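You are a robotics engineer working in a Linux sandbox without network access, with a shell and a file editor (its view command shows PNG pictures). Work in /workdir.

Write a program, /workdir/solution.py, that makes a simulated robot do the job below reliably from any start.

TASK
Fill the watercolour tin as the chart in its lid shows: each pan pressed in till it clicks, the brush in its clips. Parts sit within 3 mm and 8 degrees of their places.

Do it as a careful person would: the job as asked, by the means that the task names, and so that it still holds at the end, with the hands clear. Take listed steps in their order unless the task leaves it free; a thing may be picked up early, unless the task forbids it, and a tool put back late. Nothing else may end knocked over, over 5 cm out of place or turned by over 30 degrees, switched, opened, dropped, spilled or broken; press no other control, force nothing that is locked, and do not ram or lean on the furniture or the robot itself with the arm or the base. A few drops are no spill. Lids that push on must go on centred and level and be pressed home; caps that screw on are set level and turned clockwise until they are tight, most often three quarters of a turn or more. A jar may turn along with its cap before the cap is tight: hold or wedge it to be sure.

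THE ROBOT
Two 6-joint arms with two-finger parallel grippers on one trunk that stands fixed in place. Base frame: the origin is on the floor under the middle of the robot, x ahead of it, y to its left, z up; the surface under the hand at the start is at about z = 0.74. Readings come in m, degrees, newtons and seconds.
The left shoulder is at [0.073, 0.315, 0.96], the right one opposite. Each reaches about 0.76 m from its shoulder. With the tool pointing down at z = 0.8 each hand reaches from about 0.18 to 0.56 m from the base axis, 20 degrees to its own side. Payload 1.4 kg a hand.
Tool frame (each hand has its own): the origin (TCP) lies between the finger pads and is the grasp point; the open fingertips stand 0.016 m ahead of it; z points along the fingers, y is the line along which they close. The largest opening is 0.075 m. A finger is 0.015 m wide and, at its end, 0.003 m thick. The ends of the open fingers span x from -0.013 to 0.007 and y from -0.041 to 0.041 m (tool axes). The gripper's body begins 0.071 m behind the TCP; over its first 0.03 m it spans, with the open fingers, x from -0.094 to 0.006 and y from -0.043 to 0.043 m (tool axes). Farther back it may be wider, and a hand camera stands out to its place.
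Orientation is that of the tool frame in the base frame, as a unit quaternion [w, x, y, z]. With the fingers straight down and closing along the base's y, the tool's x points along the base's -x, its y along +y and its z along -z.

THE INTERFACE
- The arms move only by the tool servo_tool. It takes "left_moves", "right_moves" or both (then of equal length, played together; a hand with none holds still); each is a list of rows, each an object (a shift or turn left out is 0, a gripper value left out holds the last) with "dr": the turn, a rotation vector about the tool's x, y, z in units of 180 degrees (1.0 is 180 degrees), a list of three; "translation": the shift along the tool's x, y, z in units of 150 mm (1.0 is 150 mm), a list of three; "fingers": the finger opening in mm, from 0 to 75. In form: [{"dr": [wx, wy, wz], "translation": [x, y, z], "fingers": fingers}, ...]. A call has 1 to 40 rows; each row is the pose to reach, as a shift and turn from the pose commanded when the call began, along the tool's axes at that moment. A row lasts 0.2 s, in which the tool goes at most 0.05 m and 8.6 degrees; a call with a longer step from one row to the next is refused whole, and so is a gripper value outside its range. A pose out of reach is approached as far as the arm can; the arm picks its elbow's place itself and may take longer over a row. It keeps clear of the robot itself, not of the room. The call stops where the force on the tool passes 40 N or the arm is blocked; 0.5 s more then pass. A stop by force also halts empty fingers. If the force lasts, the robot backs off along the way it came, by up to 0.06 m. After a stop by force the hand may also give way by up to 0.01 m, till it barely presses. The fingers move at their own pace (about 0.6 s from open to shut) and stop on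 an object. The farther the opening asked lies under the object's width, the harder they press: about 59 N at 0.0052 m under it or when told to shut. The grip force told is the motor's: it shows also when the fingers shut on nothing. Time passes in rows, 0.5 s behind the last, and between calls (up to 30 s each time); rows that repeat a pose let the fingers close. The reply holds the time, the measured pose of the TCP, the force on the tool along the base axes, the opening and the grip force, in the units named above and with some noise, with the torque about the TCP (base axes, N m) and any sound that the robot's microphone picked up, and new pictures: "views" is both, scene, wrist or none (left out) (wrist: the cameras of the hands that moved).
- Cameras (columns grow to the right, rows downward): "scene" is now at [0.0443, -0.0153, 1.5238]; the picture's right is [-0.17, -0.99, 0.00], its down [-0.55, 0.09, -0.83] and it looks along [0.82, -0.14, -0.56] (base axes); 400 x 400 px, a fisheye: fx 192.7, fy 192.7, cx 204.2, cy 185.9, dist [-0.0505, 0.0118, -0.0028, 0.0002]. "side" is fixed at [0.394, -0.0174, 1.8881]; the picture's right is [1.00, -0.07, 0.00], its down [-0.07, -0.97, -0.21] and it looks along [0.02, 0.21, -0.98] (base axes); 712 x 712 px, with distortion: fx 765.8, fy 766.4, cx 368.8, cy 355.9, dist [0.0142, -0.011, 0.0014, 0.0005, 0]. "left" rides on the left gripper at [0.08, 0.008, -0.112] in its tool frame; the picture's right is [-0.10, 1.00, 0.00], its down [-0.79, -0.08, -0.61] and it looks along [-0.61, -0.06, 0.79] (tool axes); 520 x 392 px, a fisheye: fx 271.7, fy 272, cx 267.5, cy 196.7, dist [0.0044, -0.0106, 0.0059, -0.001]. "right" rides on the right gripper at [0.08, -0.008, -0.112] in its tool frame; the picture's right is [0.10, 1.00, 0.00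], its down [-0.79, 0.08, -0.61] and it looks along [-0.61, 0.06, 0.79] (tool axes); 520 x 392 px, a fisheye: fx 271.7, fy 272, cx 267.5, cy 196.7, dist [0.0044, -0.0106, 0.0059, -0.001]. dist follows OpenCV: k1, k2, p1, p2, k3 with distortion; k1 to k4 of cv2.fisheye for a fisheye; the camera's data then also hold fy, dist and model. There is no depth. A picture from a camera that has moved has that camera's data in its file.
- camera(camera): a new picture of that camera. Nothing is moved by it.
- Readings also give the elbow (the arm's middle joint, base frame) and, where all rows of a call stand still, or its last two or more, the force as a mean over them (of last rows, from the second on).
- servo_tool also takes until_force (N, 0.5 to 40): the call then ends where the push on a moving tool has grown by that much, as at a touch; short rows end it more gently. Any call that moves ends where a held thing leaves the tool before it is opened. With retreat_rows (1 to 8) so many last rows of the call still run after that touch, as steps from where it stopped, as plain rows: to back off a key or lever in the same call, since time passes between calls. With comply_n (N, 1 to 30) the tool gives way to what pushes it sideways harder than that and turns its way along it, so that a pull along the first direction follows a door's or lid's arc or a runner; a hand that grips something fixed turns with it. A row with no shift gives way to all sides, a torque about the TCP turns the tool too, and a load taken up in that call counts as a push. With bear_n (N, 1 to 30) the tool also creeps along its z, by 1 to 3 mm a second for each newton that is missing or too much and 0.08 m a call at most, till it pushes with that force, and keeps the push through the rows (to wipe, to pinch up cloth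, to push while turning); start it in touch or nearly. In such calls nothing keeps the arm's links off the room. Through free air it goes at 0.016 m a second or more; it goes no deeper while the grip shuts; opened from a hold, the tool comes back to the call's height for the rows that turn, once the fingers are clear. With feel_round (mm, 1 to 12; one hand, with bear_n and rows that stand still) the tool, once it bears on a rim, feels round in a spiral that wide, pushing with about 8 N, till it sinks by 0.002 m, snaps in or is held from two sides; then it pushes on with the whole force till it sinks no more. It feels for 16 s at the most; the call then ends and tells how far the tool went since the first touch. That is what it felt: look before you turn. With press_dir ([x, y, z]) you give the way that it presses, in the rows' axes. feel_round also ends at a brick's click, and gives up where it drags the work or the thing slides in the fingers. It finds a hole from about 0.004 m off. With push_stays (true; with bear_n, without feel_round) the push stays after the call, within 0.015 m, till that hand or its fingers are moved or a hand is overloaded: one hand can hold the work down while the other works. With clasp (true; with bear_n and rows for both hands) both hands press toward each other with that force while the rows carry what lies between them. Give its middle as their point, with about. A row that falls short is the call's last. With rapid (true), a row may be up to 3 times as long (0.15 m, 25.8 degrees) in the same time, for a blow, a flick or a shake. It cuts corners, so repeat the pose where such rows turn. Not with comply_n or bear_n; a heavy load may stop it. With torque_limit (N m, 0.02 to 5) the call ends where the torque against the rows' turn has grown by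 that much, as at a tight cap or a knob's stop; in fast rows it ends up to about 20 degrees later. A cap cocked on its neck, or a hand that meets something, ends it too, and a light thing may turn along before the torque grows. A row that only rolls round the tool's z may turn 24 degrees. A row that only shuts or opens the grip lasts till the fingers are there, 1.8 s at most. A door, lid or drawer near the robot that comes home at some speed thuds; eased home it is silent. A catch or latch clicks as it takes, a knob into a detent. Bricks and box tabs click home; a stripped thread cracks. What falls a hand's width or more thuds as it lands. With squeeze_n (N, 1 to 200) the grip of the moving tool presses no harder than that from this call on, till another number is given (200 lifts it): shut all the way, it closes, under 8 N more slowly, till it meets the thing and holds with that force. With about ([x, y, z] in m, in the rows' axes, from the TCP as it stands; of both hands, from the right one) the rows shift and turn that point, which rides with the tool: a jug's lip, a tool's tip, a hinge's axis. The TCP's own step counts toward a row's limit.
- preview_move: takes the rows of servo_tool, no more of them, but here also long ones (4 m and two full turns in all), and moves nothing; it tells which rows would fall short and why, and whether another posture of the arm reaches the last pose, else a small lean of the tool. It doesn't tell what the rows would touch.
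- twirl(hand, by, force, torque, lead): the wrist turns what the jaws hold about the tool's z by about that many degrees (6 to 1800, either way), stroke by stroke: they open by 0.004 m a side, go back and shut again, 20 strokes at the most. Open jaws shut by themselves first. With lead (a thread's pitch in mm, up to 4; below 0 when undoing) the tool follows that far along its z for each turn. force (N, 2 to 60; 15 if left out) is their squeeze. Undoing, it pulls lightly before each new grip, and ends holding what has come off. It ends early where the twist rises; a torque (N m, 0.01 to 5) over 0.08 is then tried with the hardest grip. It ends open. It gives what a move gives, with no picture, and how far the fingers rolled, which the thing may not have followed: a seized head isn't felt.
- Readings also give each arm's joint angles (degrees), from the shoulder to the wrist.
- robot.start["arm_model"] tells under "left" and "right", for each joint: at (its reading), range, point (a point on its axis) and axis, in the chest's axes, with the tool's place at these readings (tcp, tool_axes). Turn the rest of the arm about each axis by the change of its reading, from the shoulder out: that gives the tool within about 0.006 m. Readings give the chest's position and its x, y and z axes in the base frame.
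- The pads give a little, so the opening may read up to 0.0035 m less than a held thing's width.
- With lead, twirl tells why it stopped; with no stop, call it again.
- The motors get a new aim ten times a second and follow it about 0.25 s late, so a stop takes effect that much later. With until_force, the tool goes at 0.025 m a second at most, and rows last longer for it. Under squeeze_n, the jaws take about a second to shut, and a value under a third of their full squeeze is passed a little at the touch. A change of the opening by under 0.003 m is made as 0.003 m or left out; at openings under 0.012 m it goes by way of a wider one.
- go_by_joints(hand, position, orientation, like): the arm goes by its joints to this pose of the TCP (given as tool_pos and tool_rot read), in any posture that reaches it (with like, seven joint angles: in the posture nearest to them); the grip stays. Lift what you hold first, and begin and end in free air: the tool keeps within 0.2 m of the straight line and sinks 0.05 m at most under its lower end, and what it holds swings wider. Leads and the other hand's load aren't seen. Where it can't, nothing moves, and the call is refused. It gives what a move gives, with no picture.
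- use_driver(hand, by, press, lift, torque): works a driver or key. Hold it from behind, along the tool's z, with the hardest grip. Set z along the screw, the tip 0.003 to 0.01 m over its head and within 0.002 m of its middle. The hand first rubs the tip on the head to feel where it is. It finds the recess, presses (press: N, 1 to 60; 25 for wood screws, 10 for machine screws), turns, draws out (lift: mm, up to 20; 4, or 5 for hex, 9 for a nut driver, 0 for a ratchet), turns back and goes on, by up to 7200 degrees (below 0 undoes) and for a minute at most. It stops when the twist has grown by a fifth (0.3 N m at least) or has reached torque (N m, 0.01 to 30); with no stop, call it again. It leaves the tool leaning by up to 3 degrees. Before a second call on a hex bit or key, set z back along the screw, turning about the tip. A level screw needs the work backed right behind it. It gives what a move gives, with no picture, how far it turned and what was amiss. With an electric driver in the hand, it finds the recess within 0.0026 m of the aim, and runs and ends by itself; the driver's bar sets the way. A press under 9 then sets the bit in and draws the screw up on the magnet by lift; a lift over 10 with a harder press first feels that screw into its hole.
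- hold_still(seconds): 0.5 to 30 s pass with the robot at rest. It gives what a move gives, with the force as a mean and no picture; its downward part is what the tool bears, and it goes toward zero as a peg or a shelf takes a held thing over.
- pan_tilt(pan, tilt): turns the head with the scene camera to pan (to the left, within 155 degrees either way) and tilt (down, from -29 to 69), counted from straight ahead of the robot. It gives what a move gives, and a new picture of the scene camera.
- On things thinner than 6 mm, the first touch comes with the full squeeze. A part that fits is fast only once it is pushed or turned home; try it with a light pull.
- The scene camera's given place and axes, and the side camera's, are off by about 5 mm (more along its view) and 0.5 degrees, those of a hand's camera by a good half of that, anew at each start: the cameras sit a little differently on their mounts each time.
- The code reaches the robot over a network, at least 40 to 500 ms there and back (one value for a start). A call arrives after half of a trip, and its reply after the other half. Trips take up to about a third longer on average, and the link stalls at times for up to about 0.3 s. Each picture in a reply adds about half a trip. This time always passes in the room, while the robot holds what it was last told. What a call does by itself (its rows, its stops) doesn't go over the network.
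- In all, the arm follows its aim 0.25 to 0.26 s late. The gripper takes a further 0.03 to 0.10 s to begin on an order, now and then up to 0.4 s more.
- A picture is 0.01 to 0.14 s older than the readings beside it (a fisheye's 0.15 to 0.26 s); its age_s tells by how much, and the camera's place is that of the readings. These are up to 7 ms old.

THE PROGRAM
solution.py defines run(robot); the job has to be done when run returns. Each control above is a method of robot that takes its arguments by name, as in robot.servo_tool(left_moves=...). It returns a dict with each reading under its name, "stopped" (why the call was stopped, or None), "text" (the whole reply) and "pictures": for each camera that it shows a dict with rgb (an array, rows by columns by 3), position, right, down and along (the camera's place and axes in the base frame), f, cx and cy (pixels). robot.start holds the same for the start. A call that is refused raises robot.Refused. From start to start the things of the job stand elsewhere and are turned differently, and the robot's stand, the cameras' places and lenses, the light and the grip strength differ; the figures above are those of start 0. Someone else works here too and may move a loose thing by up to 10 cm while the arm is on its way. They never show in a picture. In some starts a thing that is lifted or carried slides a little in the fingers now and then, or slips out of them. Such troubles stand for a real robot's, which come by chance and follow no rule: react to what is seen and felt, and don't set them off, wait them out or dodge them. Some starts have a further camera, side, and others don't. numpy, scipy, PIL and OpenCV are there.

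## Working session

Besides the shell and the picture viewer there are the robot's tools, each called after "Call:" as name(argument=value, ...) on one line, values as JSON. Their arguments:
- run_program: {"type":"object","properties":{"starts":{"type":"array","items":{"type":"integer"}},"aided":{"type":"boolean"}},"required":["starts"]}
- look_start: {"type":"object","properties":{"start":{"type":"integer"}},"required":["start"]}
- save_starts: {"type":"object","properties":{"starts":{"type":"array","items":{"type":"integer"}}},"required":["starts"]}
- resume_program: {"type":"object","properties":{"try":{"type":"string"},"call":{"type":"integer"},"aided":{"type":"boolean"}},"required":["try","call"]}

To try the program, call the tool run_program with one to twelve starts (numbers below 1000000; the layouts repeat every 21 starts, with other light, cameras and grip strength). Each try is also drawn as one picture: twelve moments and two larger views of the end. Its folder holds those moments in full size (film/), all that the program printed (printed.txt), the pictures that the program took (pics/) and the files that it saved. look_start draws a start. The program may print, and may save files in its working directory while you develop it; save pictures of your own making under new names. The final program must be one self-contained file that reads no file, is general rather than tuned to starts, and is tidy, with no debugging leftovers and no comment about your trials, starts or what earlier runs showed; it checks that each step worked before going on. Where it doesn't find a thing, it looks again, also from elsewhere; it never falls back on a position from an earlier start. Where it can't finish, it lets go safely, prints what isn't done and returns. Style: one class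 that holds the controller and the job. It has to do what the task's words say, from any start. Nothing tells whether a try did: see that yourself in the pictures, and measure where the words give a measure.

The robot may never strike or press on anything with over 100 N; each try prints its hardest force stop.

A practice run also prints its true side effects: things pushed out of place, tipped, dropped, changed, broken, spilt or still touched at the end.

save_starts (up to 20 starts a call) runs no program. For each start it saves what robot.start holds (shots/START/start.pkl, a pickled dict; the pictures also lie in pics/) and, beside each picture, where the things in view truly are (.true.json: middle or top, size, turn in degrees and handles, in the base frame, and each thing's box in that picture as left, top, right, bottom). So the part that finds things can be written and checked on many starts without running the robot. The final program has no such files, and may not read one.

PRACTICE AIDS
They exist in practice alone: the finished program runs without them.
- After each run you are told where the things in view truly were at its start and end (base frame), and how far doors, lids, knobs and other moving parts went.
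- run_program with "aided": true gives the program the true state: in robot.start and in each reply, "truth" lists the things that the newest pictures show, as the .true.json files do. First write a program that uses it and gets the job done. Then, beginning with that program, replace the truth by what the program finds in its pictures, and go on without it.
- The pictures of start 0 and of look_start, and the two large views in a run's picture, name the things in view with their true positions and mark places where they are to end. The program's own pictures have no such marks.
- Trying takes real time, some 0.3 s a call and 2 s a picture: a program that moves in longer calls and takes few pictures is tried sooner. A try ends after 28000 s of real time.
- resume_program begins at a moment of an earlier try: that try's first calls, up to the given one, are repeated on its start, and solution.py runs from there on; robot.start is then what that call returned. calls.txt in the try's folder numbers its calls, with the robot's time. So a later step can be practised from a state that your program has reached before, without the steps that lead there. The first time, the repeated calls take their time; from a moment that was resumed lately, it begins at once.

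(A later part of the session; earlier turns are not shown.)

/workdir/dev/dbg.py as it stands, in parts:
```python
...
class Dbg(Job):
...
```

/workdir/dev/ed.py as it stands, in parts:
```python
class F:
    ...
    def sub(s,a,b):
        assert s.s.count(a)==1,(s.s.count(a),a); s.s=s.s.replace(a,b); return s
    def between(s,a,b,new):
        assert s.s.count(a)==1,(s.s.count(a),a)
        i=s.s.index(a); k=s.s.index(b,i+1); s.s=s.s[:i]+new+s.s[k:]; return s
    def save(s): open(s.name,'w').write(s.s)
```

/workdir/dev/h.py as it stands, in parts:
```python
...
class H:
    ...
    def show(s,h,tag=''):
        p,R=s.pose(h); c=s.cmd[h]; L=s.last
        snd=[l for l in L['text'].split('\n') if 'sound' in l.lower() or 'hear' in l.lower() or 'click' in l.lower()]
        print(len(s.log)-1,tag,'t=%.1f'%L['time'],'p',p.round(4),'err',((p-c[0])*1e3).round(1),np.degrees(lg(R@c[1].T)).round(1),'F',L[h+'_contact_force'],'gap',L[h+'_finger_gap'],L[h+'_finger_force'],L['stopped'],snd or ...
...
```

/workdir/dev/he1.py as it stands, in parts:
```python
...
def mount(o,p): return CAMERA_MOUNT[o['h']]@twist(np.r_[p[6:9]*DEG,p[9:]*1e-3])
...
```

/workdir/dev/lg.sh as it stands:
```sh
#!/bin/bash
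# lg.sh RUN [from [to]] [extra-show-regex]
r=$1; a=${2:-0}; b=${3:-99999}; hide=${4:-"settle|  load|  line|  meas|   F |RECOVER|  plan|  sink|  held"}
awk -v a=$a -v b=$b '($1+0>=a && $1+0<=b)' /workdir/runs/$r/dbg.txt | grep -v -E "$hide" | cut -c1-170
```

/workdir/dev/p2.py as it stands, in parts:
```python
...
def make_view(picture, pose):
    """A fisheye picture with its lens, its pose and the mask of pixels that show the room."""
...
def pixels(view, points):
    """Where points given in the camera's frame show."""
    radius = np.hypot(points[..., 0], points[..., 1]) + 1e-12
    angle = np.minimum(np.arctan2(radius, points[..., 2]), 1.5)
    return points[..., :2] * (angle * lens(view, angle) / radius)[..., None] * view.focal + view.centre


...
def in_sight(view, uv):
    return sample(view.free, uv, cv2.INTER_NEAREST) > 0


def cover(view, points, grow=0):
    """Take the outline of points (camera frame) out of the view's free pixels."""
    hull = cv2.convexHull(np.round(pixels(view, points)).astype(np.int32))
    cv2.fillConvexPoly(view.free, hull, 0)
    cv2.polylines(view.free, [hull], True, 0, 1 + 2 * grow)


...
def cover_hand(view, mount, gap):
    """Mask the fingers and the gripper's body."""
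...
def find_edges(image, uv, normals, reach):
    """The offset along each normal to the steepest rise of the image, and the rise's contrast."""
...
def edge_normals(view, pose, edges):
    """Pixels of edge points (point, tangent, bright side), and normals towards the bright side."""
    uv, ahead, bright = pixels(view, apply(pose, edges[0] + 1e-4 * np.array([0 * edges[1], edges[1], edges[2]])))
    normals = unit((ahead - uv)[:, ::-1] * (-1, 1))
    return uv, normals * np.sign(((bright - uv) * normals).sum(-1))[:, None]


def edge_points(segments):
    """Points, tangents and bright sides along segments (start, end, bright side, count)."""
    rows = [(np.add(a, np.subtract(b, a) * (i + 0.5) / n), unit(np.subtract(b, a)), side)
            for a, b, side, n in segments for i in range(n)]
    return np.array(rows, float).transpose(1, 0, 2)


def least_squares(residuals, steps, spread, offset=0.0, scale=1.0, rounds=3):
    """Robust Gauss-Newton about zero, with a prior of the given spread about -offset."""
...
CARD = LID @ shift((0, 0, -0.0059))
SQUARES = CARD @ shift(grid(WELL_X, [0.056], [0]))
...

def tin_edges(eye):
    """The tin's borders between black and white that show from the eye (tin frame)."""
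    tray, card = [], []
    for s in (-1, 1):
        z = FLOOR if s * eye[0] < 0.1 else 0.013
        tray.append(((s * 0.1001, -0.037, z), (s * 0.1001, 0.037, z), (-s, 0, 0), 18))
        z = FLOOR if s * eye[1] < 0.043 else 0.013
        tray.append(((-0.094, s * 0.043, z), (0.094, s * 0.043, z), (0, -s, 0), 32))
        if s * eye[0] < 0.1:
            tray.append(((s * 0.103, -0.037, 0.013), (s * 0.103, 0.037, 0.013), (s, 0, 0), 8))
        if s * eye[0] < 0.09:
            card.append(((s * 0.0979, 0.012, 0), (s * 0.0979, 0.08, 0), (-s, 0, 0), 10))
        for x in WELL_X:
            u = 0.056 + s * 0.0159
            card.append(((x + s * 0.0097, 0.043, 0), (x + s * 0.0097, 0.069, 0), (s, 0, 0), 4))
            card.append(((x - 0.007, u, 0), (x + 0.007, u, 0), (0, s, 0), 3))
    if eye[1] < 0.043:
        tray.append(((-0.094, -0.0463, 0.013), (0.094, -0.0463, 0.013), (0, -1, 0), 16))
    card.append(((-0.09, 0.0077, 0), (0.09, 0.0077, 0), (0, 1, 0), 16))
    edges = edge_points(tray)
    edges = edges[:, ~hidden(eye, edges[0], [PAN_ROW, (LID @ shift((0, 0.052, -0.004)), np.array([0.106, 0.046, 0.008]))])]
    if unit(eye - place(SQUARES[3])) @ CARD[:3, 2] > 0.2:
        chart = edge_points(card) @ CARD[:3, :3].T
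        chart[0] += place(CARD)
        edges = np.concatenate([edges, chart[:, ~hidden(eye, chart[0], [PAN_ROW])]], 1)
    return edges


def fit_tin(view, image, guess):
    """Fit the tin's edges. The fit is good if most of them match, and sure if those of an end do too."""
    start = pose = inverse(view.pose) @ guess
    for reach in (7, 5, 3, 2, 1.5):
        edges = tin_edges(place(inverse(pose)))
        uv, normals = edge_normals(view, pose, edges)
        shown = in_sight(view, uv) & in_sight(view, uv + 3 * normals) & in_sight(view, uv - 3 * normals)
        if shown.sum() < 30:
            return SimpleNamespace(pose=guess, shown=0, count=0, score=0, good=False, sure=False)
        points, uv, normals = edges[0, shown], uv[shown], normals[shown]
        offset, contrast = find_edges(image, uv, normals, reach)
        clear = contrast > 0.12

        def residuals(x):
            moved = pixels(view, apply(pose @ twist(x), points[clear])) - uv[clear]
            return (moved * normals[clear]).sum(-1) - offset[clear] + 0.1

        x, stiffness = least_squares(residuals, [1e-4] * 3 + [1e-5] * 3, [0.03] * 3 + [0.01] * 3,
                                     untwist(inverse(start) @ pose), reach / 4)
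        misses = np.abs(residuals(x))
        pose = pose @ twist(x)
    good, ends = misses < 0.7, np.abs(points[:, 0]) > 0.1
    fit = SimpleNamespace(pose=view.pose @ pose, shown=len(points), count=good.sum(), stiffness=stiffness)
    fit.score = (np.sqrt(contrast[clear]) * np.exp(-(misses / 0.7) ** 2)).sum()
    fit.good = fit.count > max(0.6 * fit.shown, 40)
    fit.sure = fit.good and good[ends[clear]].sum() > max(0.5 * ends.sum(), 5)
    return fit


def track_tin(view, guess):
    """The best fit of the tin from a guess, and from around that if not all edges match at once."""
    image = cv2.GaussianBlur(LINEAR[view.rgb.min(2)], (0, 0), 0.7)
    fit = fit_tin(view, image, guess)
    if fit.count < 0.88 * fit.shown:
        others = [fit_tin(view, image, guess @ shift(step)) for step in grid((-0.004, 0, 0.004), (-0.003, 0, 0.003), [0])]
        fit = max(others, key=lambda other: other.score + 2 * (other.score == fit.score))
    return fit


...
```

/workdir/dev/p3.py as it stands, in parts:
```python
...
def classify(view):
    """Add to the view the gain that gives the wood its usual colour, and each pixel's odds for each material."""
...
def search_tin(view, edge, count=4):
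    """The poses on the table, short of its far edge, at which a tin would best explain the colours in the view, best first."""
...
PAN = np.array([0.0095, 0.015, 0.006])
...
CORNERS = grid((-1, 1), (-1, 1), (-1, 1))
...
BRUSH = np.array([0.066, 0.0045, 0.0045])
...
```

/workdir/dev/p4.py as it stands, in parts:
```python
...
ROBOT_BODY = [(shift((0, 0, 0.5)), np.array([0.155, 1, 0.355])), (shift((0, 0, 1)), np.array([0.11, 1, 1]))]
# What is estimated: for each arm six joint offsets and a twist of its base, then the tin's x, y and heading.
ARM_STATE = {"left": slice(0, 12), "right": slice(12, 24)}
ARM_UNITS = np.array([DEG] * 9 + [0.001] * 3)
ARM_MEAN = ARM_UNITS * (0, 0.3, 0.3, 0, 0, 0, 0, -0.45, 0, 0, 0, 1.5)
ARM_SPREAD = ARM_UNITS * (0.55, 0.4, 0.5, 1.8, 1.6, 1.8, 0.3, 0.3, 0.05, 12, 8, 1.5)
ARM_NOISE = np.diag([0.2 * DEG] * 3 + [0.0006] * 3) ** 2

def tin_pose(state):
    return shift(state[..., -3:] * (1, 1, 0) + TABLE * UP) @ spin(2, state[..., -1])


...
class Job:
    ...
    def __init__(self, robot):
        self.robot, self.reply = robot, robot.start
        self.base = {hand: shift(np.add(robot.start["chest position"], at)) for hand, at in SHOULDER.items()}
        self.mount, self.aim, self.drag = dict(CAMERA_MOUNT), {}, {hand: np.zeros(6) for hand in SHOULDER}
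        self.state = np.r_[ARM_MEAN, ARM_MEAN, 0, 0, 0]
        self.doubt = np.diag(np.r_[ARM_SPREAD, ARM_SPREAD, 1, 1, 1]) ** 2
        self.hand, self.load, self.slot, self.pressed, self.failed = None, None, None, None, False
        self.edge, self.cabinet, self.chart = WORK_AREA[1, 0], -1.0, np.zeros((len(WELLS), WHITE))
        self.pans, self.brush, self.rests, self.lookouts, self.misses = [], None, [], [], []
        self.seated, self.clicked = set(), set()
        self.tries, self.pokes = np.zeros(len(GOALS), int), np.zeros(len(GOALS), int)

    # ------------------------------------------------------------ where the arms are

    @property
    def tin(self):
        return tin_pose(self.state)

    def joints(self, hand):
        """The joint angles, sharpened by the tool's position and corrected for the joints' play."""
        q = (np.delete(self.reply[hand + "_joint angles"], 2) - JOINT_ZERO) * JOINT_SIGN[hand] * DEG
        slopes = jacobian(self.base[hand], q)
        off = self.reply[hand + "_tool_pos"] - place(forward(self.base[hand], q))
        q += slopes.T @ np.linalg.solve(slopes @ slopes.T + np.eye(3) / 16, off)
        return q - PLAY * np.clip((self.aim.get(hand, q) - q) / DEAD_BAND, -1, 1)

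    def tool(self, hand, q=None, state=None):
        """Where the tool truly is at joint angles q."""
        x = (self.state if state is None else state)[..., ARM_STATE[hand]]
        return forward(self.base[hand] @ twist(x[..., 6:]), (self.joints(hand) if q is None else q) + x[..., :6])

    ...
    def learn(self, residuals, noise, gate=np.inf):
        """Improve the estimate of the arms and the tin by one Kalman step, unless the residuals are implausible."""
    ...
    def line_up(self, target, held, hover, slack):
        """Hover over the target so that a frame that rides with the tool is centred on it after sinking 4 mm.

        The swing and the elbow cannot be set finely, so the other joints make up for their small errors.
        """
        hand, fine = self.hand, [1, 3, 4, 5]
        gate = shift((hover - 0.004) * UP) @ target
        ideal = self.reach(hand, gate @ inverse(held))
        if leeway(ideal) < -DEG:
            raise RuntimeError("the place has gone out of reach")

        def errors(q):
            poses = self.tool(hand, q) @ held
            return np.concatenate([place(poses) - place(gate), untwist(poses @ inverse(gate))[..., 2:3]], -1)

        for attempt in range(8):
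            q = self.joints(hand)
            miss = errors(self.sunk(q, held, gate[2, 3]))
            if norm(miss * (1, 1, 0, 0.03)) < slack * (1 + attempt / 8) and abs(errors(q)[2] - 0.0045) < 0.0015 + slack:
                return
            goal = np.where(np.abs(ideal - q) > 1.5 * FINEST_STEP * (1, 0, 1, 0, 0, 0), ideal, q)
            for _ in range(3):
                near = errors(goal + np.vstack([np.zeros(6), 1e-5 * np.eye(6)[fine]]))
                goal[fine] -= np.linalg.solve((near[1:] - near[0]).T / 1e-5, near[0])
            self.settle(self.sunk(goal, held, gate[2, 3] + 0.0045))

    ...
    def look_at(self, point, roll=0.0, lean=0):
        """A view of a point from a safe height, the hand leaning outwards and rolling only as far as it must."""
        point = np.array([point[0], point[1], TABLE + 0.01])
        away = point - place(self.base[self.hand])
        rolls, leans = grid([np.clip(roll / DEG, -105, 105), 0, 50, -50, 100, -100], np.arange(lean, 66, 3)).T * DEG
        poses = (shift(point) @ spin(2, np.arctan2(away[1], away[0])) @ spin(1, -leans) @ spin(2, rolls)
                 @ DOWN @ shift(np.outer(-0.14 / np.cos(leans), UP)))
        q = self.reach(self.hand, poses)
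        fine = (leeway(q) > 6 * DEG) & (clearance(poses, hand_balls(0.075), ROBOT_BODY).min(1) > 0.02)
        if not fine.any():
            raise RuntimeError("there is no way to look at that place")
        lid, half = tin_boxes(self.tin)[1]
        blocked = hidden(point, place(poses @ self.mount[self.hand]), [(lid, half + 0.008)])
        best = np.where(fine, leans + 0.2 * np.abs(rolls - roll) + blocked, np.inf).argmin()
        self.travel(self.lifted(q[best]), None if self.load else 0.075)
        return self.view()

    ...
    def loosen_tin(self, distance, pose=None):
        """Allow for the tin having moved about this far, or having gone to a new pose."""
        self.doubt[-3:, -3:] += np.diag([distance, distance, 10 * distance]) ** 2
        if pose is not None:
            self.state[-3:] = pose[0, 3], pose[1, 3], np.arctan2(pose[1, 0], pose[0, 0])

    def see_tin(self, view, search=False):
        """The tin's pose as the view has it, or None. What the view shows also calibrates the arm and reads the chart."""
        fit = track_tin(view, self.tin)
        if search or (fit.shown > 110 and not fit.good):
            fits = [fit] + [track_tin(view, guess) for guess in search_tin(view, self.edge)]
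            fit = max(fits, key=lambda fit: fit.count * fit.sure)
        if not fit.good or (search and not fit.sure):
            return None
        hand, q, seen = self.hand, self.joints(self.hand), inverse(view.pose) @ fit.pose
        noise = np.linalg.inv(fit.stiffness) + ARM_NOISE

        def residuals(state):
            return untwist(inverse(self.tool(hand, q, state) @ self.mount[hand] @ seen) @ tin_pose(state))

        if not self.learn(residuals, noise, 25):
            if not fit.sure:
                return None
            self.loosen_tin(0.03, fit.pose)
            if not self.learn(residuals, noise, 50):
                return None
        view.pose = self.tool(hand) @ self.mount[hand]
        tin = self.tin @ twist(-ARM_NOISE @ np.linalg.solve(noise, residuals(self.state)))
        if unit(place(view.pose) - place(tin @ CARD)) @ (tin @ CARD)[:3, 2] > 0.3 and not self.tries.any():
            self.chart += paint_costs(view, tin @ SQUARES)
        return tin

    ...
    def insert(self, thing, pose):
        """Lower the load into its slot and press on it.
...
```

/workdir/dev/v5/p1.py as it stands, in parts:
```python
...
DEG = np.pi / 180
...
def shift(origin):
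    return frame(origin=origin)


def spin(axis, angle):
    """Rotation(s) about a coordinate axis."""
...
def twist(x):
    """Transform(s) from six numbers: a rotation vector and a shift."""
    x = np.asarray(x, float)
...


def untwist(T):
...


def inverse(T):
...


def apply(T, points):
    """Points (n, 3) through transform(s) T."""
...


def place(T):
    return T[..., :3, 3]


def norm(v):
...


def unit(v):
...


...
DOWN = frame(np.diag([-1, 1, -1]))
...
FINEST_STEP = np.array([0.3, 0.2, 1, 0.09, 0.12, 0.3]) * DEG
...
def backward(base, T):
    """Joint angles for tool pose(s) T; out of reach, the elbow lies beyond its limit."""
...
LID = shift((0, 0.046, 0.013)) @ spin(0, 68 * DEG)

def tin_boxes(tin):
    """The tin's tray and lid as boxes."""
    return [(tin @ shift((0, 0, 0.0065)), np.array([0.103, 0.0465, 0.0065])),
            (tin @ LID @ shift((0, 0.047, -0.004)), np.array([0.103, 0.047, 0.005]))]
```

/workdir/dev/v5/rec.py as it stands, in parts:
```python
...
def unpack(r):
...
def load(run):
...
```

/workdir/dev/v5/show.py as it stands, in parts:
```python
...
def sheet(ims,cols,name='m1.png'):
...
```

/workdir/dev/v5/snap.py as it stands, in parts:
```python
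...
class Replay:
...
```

View /workdir/dev/m1.png

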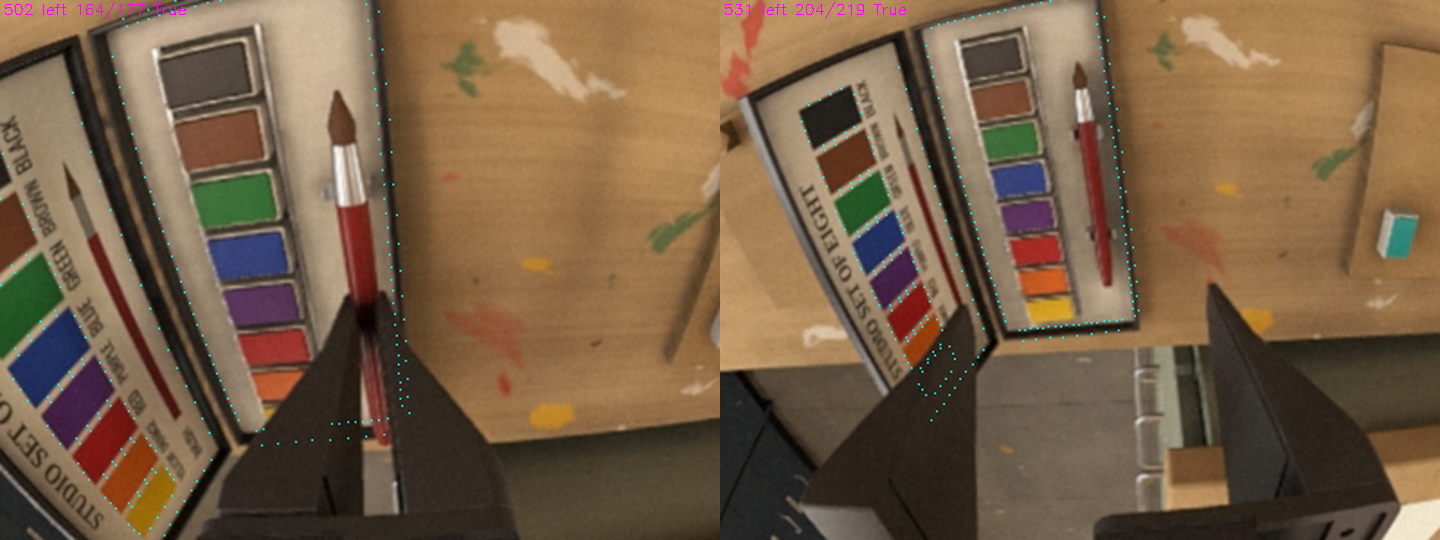

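```bash
cd /workdir; dev/lg.sh 030_start36 340 412 "settle|meas|load" | cut -c1-130; dev/lg.sh 030_start36 396 409 "xxx" | grep settle | cut -c1-130; python - <<'E'
import sys; sys.path.insert(0,'dev'); import rec
for r in (23,):
  L=rec.load('/workdir/runs/030_start%d'%r); last=112
  for n,e in enumerate(L):
    for t in e[2].get('truth',[]):
        if 'lid' in t['name'] and t['now']!=last: print(r,n,e[3].get('tag'),t['now'],t['centre']); last=t['now']
E
dev/lg.sh 030_start23 76 92 "settle|meas|load" | cut -c1-130
```

```text
340   stock [ 354.9  183.2 1003.9] ['ora(342,111)']
340   review err [-1.2  0.  -0.6] tilt 0/0 False
340   left cadmium pan true [217.4 -86.2  -5. ] yaw 89 tilt 0
340 HANDLE cadmium pan t=938 err [-1.2  0.  -0.6] tilt 0/0
342   plan left final 5.6 pitch 20 w 30 up 1.00 [-30.  70. -49. -43.  11.  29.]
346   line 9 n2 [ 0.1 -0.5] z 9.6 [-1.8  1.1 -0.2]
349   line 4 n2 [-0.7 -0.1] z 3.7 [-1.3  0.8 -0.1]
351   sink n2 [-0.6 -1.3  0.7] 
352   held [ 5.3 -0.  18.2] gap 0.0288 True
352   plan left final 4.6 pitch 21 w 30 up 1.00 [-30.  69. -48. -44.  11.  29.]
355   plan left final 4.4 pitch 23 w 30 up 1.00 [-31.  66. -41. -50.  13.  29.]
363   line 16 n6 [1.3 1.1] z 15.6 [0.6 0.3 0.2]
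364 A step failed: the place has gone out of reach
364 RECOVER
366   plan left stop 10.7 pitch 18 w 30 up 1.00 [-36.  27.  32. -75. -14. -54.]
368   plan left final 4.9 pitch 20 w 30 up 1.00 [-30.  71. -50. -43.  11.  29.]
373   line 16 n3 [ 0.9 -0.9] z 15.5 [0.3 0.6 0. ]
376   line 8 n2 [ 0.7 -0.2] z 9.2 [0.8 0.4 0. ]
385   line 8 n8 [ 2.6 -1.5] z 13.5 [1.  1.2 0. ]
390   sink n5 [ 6.5 -2.   9.9] true [-5.6  2.6 12. ] yaw 0 tilt 2
391    F [4.4, -3.1, 14.3] press 0.7866 true [-6.6  2.7 12. ] yaw 0 tilt 3
392    F [-5.4, 2.3, 18.7] press 0.7834 true [-6.7  1.7 12. ] yaw 0 tilt 3
393    F [2.5, -2.4, 5.0] press 0.7914 true [-6.7  1.7 12. ] yaw 0 tilt 3
395   FEEL None False true [-7.6  2.7 12. ] yaw 0 tilt 9
399   line 16 n2 [-1.1  0.2] z 16.0 [-0.1  0.2 -0. ]
401    heard snap
408   line 8 n8 [-3.1  2.2] z 9.5 [ 0.9 -0.8  0.2]
409   no tin False
409 A step failed: the place has gone out of reach
409 RECOVER
412 HANDLE umber pan t=1160 err [-0.4 -1.2 -0.1] tilt 0/0
398     settle [  0.     8.06 -14.03  11.75  -0.89  -0.01] [-0.18  0.31 -0.82 -0.18 -0.06  0.01]
399     settle [ 0.    0.1   0.    0.8   0.58 -0.01] [ 0.03 -0.17  0.39 -0.04 -0.21  0.02]
401     settle [  0.55   6.28 -10.78   6.97  -1.97  -0.06] [ 0.    1.98 -2.33  0.56  0.12  0.05]
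402     settle [ 0.   -1.98  2.33 -0.56 -0.12 -0.05] [ 0.12 -0.34  2.19 -1.74  0.12  0.06]
403     settle [ 0.    0.34 -2.19  1.74 -0.48 -0.07] [ 0.12  1.37 -1.23  0.3   0.42  0.18]
404     settle [ 0.   -0.78  0.    0.53 -0.79 -0.2 ] [ 0.02 -0.67  1.76 -0.87  0.28  0.31]
405     settle [ 0.   -0.19  0.   -0.33 -0.34 -0.31] [-0.02  0.46 -0.22  0.6  -0.   -0.07]
406     settle [ 0.   -0.35  0.   -0.45  0.06  0.07] [ 0.17  0.36  0.52 -0.12 -0.05  0.05]
407     settle [ 0.   -0.61  0.   -0.24 -0.46 -0.07] [-0.03  0.69 -0.22  0.4   0.3   0.18]
408     settle [ 0.   -0.58  0.   -0.25 -0.22 -0.18] [ 0.06  0.09 -0.41  1.17 -0.02  0.17]
23 158 deliver 108.8 [0.436, -0.06, 0.796]
23 202 deliver 108.9 [0.436, -0.06, 0.796]
23 207 press 109.0 [0.437, -0.06, 0.796]
23 259 deliver 109.1 [0.437, -0.06, 0.796]
23 262 press 109.2 [0.437, -0.06, 0.796]
23 265 deliver 109.3 [0.437, -0.06, 0.796]
23 297 deliver 109.4 [0.437, -0.06, 0.796]
23 300 press 109.5 [0.437, -0.061, 0.796]
23 353 deliver 109.6 [0.437, -0.061, 0.796]
23 359 deliver 109.7 [0.437, -0.06, 0.795]
23 361 press 109.8 [0.437, -0.06, 0.795]
23 428 deliver 109.9 [0.437, -0.06, 0.795]
23 431 press 110.0 [0.436, -0.061, 0.795]
23 455 deliver 110.1 [0.436, -0.061, 0.795]
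23 465 deliver 110.2 [0.436, -0.061, 0.795]
23 468 press 110.3 [0.436, -0.061, 0.795]
23 499 press 110.4 [0.436, -0.061, 0.795]
23 502 deliver 110.8 [0.436, -0.061, 0.795]
23 519 press 110.9 [0.436, -0.061, 0.795]
23 520 deliver 111.2 [0.436, -0.062, 0.795]
23 532 poke 111.3 [0.436, -0.062, 0.795]
23 534 poke 111.4 [0.436, -0.062, 0.795]
23 537 press 111.5 [0.436, -0.062, 0.795]
23 540 press 111.6 [0.436, -0.062, 0.795]
23 590 press 111.7 [0.436, -0.062, 0.795]
23 593 deliver 112.0 [0.436, -0.062, 0.795]
 79   line 8 n5 [-0.7 -0.5] z 8.2 [-0.   0.4  0.2]
 82   sink n3 [-0.8 -1.9  2.1] true [2.1 2.3 4. ] yaw 1 tilt 1
 83    F [-1.4, 0.7, 11.2] press 0.7757 true [2.1 2.3 4. ] yaw 1 tilt 1
 84    F [1.2, -1.2, 17.7] press 0.7736 true [2.1 2.3 4. ] yaw 1 tilt 0
 85    F [-4.4, 3.2, 0.2] press 0.779 true [2.1 2.3 4. ] yaw 1 tilt 0
 87   FEEL None False true [-1.3  3.4  4. ] yaw 1 tilt 10
 89 A step failed: the place has gone out of reach
 89 RECOVER
 91   plan left stop 8.4 pitch 16 w 30 up 1.00 [-38.  26.  35. -66. -18. -78.]
```

```bash
cd /workdir/dev; export OPENBLAS_NUM_THREADS=1; python - <<'E'
from ed import F
F('p1.py').sub('''def tin_boxes(tin):
    """The tin's tray and lid as boxes."""''','''def tin_boxes(tin, lid):
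    """The tin's tray and lid as boxes, the lid this far from wide open."""''').sub("(tin @ LID @ shift((0, 0.047, -0.004))","(tin @ LID @ spin(0, lid) @ shift((0, 0.047, -0.004))").save()
f=F('p2.py')
f.sub('''def tin_edges(eye):
    """The tin's borders between black and white that show from the eye (tin frame)."""
    tray, card = [], []''','''def tin_edges(eye, lid):
    """The tin's borders between black and white that show from the eye (tin frame)."""
    tray, card, hinge = [], [], LID @ spin(0, lid)''')
f.sub("(LID @ shift((0, 0.052, -0.004)), np.array([0.106, 0.046, 0.008]))","(hinge @ shift((0, 0.052, -0.004)), np.array([0.106, 0.046, 0.008]))")
f.sub('''    if unit(eye - place(SQUARES[3])) @ CARD[:3, 2] > 0.2:
        chart = edge_points(card) @ CARD[:3, :3].T
        chart[0] += place(CARD)
''','''    if unit(eye - place(SQUARES[3])) @ hinge[:3, 2] > 0.2:
        chart = edge_points(card) @ hinge[:3, :3].T
        chart[0] += place(hinge @ inverse(LID) @ CARD)
''')
f.between('def fit_tin(view, image, guess):','    good, ends =','''def fit_tin(view, image, guess, angle):
    """Fit the tin's pose and its lid's angle. The fit is good if most edges match, and sure if those of an end do too."""
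    start = pose = inverse(view.pose) @ guess
    lid = angle
    for reach in (7, 5, 3, 2, 1.5):
        edges = tin_edges(place(inverse(pose)), lid)
        uv, normals = edge_normals(view, pose, edges)
        shown = in_sight(view, uv) & in_sight(view, uv + 3 * normals) & in_sight(view, uv - 3 * normals)
        if shown.sum() < 30:
            return SimpleNamespace(pose=guess, shown=0, count=0, score=0, good=False, sure=False)
        points, uv, normals = edges[0, shown], uv[shown], normals[shown]
        offset, contrast = find_edges(image, uv, normals, reach)
        clear, swing = contrast > 0.12, np.cross((1, 0, 0), points - place(LID)) * (points[:, 2:] > 0.015)

        def residuals(x):
            moved = pixels(view, apply(pose @ twist(x[..., :6]), points + x[..., 6:, None] * swing)) - uv
            return ((moved * normals).sum(-1) - offset + 0.1)[..., clear]

        x, stiffness = least_squares(residuals, [1e-4] * 3 + [1e-5] * 3 + [1e-4], [0.03] * 3 + [0.01] * 3 + [0.02],
                                     np.r_[untwist(inverse(start) @ pose), lid - angle], reach / 4)
        misses = np.abs(residuals(x))
        pose, lid = pose @ twist(x[:6]), lid + x[6]
''')
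f.sub("fit = SimpleNamespace(pose=view.pose @ pose, shown=len(points)","fit = SimpleNamespace(pose=view.pose @ pose, lid=lid, shown=len(points)")
f.sub("def track_tin(view, guess):","def track_tin(view, guess, lid):").sub("fit = fit_tin(view, image, guess)","fit = fit_tin(view, image, guess, lid)").sub("guess @ shift(step)) for","guess @ shift(step), lid) for")
f.save()
f=F('p4.py')
f.sub("then the tin's x, y and heading.\nARM_STATE = {\"left\": slice(0, 12), \"right\": slice(12, 24)}","then the lid's angle, then the tin's x, y and heading.\nARM_STATE, LID_STATE = {\"left\": slice(0, 12), \"right\": slice(12, 24)}, 24")
f.sub("ARM_NOISE = np.diag([0.2 * DEG] * 3 + [0.0006] * 3) ** 2","ARM_NOISE = np.diag([0.2 * DEG] * 3 + [0.0006] * 3 + [0.1 * DEG]) ** 2")
f.sub("np.r_[ARM_MEAN, ARM_MEAN, 0, 0, 0]","np.r_[ARM_MEAN, ARM_MEAN, 0, 0, 0, 0]").sub("np.r_[ARM_SPREAD, ARM_SPREAD, 1, 1, 1]","np.r_[ARM_SPREAD, ARM_SPREAD, 0.1 * DEG, 1, 1, 1]")
f.sub('''    def joints(self, hand):
''','''    @property
    def boxes(self):
        return tin_boxes(self.tin, self.state[LID_STATE])

    def joints(self, hand):
''')
f.s=f.s.replace("tin_boxes(self.tin)","self.boxes")
f.sub('''        self.doubt[-3:, -3:] += np.diag([distance, distance, 10 * distance]) ** 2
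''','''        self.doubt[-4:, -4:] += np.diag([min(3 * distance, 0.03) * self.tries.any(), distance, distance, 10 * distance]) ** 2
''')
f.between('        fit = track_tin(view, self.tin)\n','        if unit(place(view.pose) - place(tin @ CARD))','''        fit = track_tin(view, self.tin, self.state[LID_STATE])
        if search or (fit.shown > 110 and not fit.good):
            fits = [fit] + [track_tin(view, guess, self.state[LID_STATE]) for guess in search_tin(view, self.edge)]
            fit = max(fits, key=lambda fit: fit.count * fit.sure)
        if not fit.good or (search and not fit.sure):
            return None
        hand, q, seen = self.hand, self.joints(self.hand), inverse(view.pose) @ fit.pose
        noise = 4 * np.linalg.inv(fit.stiffness) + ARM_NOISE

        def residuals(state):
            off = untwist(inverse(self.tool(hand, q, state) @ self.mount[hand] @ seen) @ tin_pose(state))
            return np.concatenate([off, state[..., LID_STATE, None] - fit.lid], -1)

        if not self.learn(residuals, noise, 27):
            if not fit.sure:
                return None
            self.loosen_tin(0.03, fit.pose)
            if not self.learn(residuals, noise, 50):
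                self.doubt[ARM_STATE[hand], ARM_STATE[hand]] += np.diag(0.2 * ARM_SPREAD) ** 2
                return None
        view.pose = self.tool(hand) @ self.mount[hand]
        tin = self.tin @ twist(-ARM_NOISE[:6] @ np.linalg.solve(noise, residuals(self.state)))
''')
f.sub('''            goal = np.where(np.abs(ideal - q) > 1.5 * FINEST_STEP * (1, 0, 1, 0, 0, 0), ideal, q)
''','''            goal = np.where(np.abs(ideal - q) > DEG * np.array([0.45, 0, 1.8 / np.cos(q[2] - 14 * DEG), 0, 0, 0]), ideal, q)
''')
f.save()
E
grep -n "tin_boxes\|track_tin\|LID" p3.py p4.py dbg.py | cut -c1-140
cat > e14.py <<'E'
import sys,snap,dbg,p4,rec,time
from p4 import *
# feed all hand views of a run through the present see_tin
np.set_printoptions(precision=1)
for run in sys.argv[1:]:
    L=rec.load('/workdir/runs/'+run); dbg.LOG=open('/dev/null','w'); j=dbg.Dbg(snap.Replay('/workdir/runs/'+run)); T={}; bad=[]; jumps=[]; lids=[]; first=True; errs=[]; t0=time.time()
    j.edge=snap.load('/workdir/runs/'+run,100)[1]['edge']
    for hand in j.base:
        side = 1 if hand == "left" else -1; reference = backward(j.base[hand], shift((0.44, 0.3 * side, 0.79)) @ DOWN)
        j.learn(lambda state: place(j.tool(hand, reference, state)) - (0.44, 0.3 * side, 0.792), 0.0025 ** 2 * np.eye(3))
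    for n,e in enumerate(L):
        T.update({t['name']:t for t in e[2].get('truth',[])}) if 'refused' not in e[2] else 0
        x=e[3]
        if n<14 or not x or x['hand'] not in e[2].get('pictures',{}) or x['tag']=='fetch': continue
        j.reply=rec.unpack(e[2]); j.hand=h=x['hand']; j.aim=x['qc']; j.mount=x['mount']; j.tries[0]=x['tag']!='prep'; w=T['watercolour tin']
        if first: j.loosen_tin(.03,shift(w['centre'])@spin(2,w['yaw']*DEG))
        view=make_view(j.reply['pictures'][h],j.tool(h)@j.mount[h]); cover_hand(view,j.mount[h],j.reply[h+'_finger_gap']); classify(view)
        if x['held'] is not None: cover(view,apply(inverse(j.mount[h])@x['held'],CORNERS*((BRUSH if x['slot']==8 else PAN)+.002)),1); j.loosen_tin(.0006)
        a=j.tin; near=norm(place(j.tool(h))-place(a))<.17; r=j.see_tin(view,first); first&=r is None
        if r is None and near: bad.append(n)
        if norm(place(a)-place(j.tin))>.004: jumps.append(n)
        if r is not None and 'watercolour tin lid' in T: lids.append(112-j.state[24]/DEG-T['watercolour tin lid']['now']); errs.append((place(j.tin)-w['centre'])[:2]*1e3)
    print(run,'unseen',bad,'jumps',jumps,'lid err %.2f max %.2f'%(np.mean(lids),np.abs(lids).max()),'err',np.mean(errs,0),np.std(errs,0),'%.0fs'%(time.time()-t0))
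E
(python e14.py 030_start36 030_start23 & python e14.py 030_start25 030_start31; wait)
```

```text
p4.py:25:ARM_STATE, LID_STATE = {"left": slice(0, 12), "right": slice(12, 24)}, 24
p4.py:92:        return tin_boxes(self.tin, self.state[LID_STATE])
p4.py:345:        fit = track_tin(view, self.tin, self.state[LID_STATE])
p4.py:347:            fits = [fit] + [track_tin(view, guess, self.state[LID_STATE]) for guess in search_tin(view, self.edge)]
p4.py:356:            return np.concatenate([off, state[..., LID_STATE, None] - fit.lid], -1)
030_start25 unseen [] jumps [16, 18, 28, 66, 76, 217, 229, 248] lid err -0.64 max 2.72 err [-2.3  0.5] [1.5 2.4] 32s
030_start31 unseen [] jumps [14] lid err -0.23 max 0.56 err [ 0.6 -0.8] [0.9 1.2] 22s
030_start36 unseen [409] jumps [427] lid err -0.18 max 1.78 err [ 1.  -0.4] [1.3 1. ] 27s
030_start23 unseen [180] jumps [123] lid err -0.35 max 2.15 err [-0.1 -0.7] [1.  0.8] 53s
```

```bash
cd /workdir/dev; export OPENBLAS_NUM_THREADS=1; python - <<'E'
s=open('e14.py').read().replace("sys.argv[1:]","['030_start25']")
s=s.replace("a=j.tin; near=","f=track_tin(view,j.tin,j.state[24]); U=np.array([DEG]*3+[.001]*3); v0=copy(view)\n        if n in(18,20,26,28,30,66,76,214,217,229,248):\n          print(n,h,'%d/%d'%(f.count,f.shown),f.sure,untwist(inverse(j.tin)@f.pose)/U,f.count and np.sqrt(np.diag(np.linalg.inv(f.stiffness)))[:6]/U,j.state[12:18]/DEG)\n          if n in(28,66,217):\n            import show; P=inverse(view.pose)@f.pose; c=np.clip(pixels(view,place(P)).astype(int),(85,65),(435,327)); im=cv2.resize(view.rgb[c[1]-65:c[1]+65,c[0]-85:c[0]+85],None,fx=3,fy=3,interpolation=cv2.INTER_CUBIC)\n            for p in pixels(view,apply(P,tin_edges(place(inverse(P)),f.lid)[0])): cv2.circle(im,tuple(((p-c+(85,65)+.5)*3).astype(int)),1,(0,255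,255),-1)\n            ims.append(im)\n        a=j.tin; near=").replace("if n<14","if n>250 or n<14")
ims=[]; exec(s); show.sheet(ims,3)
E
```

```text
18 right 225/235 True [-1.4  0.3  0.1  1.3  4.1  4.6] [0.3 0.1 0.  0.1 0.1 0.2] [-0.1  0.3  0.3  0.8  1.4 -0.8]
20 right 57/66 True [-0.2  0.2 -0.1  0.3 -1.1 -3.6] [1.  0.4 0.3 0.4 1.  0.9] [-0.2  0.4  0.6  1.4  2.3 -0.1]
26 right 53/54 True [ 0.2  0.4  0.1 -2.4 -0.4 -2.1] [1.5 0.6 0.5 1.1 2.  1.8] [-0.2  0.5  0.5  1.   2.6  0. ]
28 right 49/55 True [-1.   1.1 -0.4  8.3 -4.7 -8.5] [0.8 0.7 0.6 5.2 3.6 4.4] [-0.2  0.6  0.3  1.1  2.8  0.3]
30 right 106/120 True [-2.2  1.4  0.3  2.9  0.4 -2.4] [0.5 0.1 0.1 0.5 0.1 0.4] [-0.2  1.   0.2  1.   3.3  0.5]
66 right 58/68 True [-0.1  0.1 -0.2 11.3 -5.8 -9.7] [0.6 0.8 0.4 1.8 1.7 2.8] [-0.6  1.2  0.2  1.   3.2  0.7]
76 right 80/157 False [ 2.4  5.7 -1.2 -2.1  4.4 -3.4] [0.4 0.1 0.1 0.3 0.1 0.4] [-0.6  1.2  0.2  1.   3.2  0.7]
217 right 81/91 True [-3.7 -1.   0.4 11.1  0.5 -6.5] [0.5 0.5 0.2 0.4 0.3 1. ] [-0.6  1.3 -0.3  1.1  3.   0.8]
229 right 166/174 True [-0.4 -0.2 -0.5 -6.4 -3.   0.5] [0.2 0.1 0.1 0.2 0.1 0.3] [-0.6  1.4 -0.3  1.1  3.1  0.8]
248 left 48/49 True [-0.6  0.8 -0.   1.7  2.2 -1.9] [1.  0.9 0.6 3.8 2.8 4.3] [-0.6  1.4 -0.4  1.2  3.1  0.8]
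030_start25 unseen [] jumps [16, 18, 28, 66, 76, 217, 229, 248] lid err -0.34 max 2.28 err [-1.1 -0. ] [1.  2.9] 23s
```

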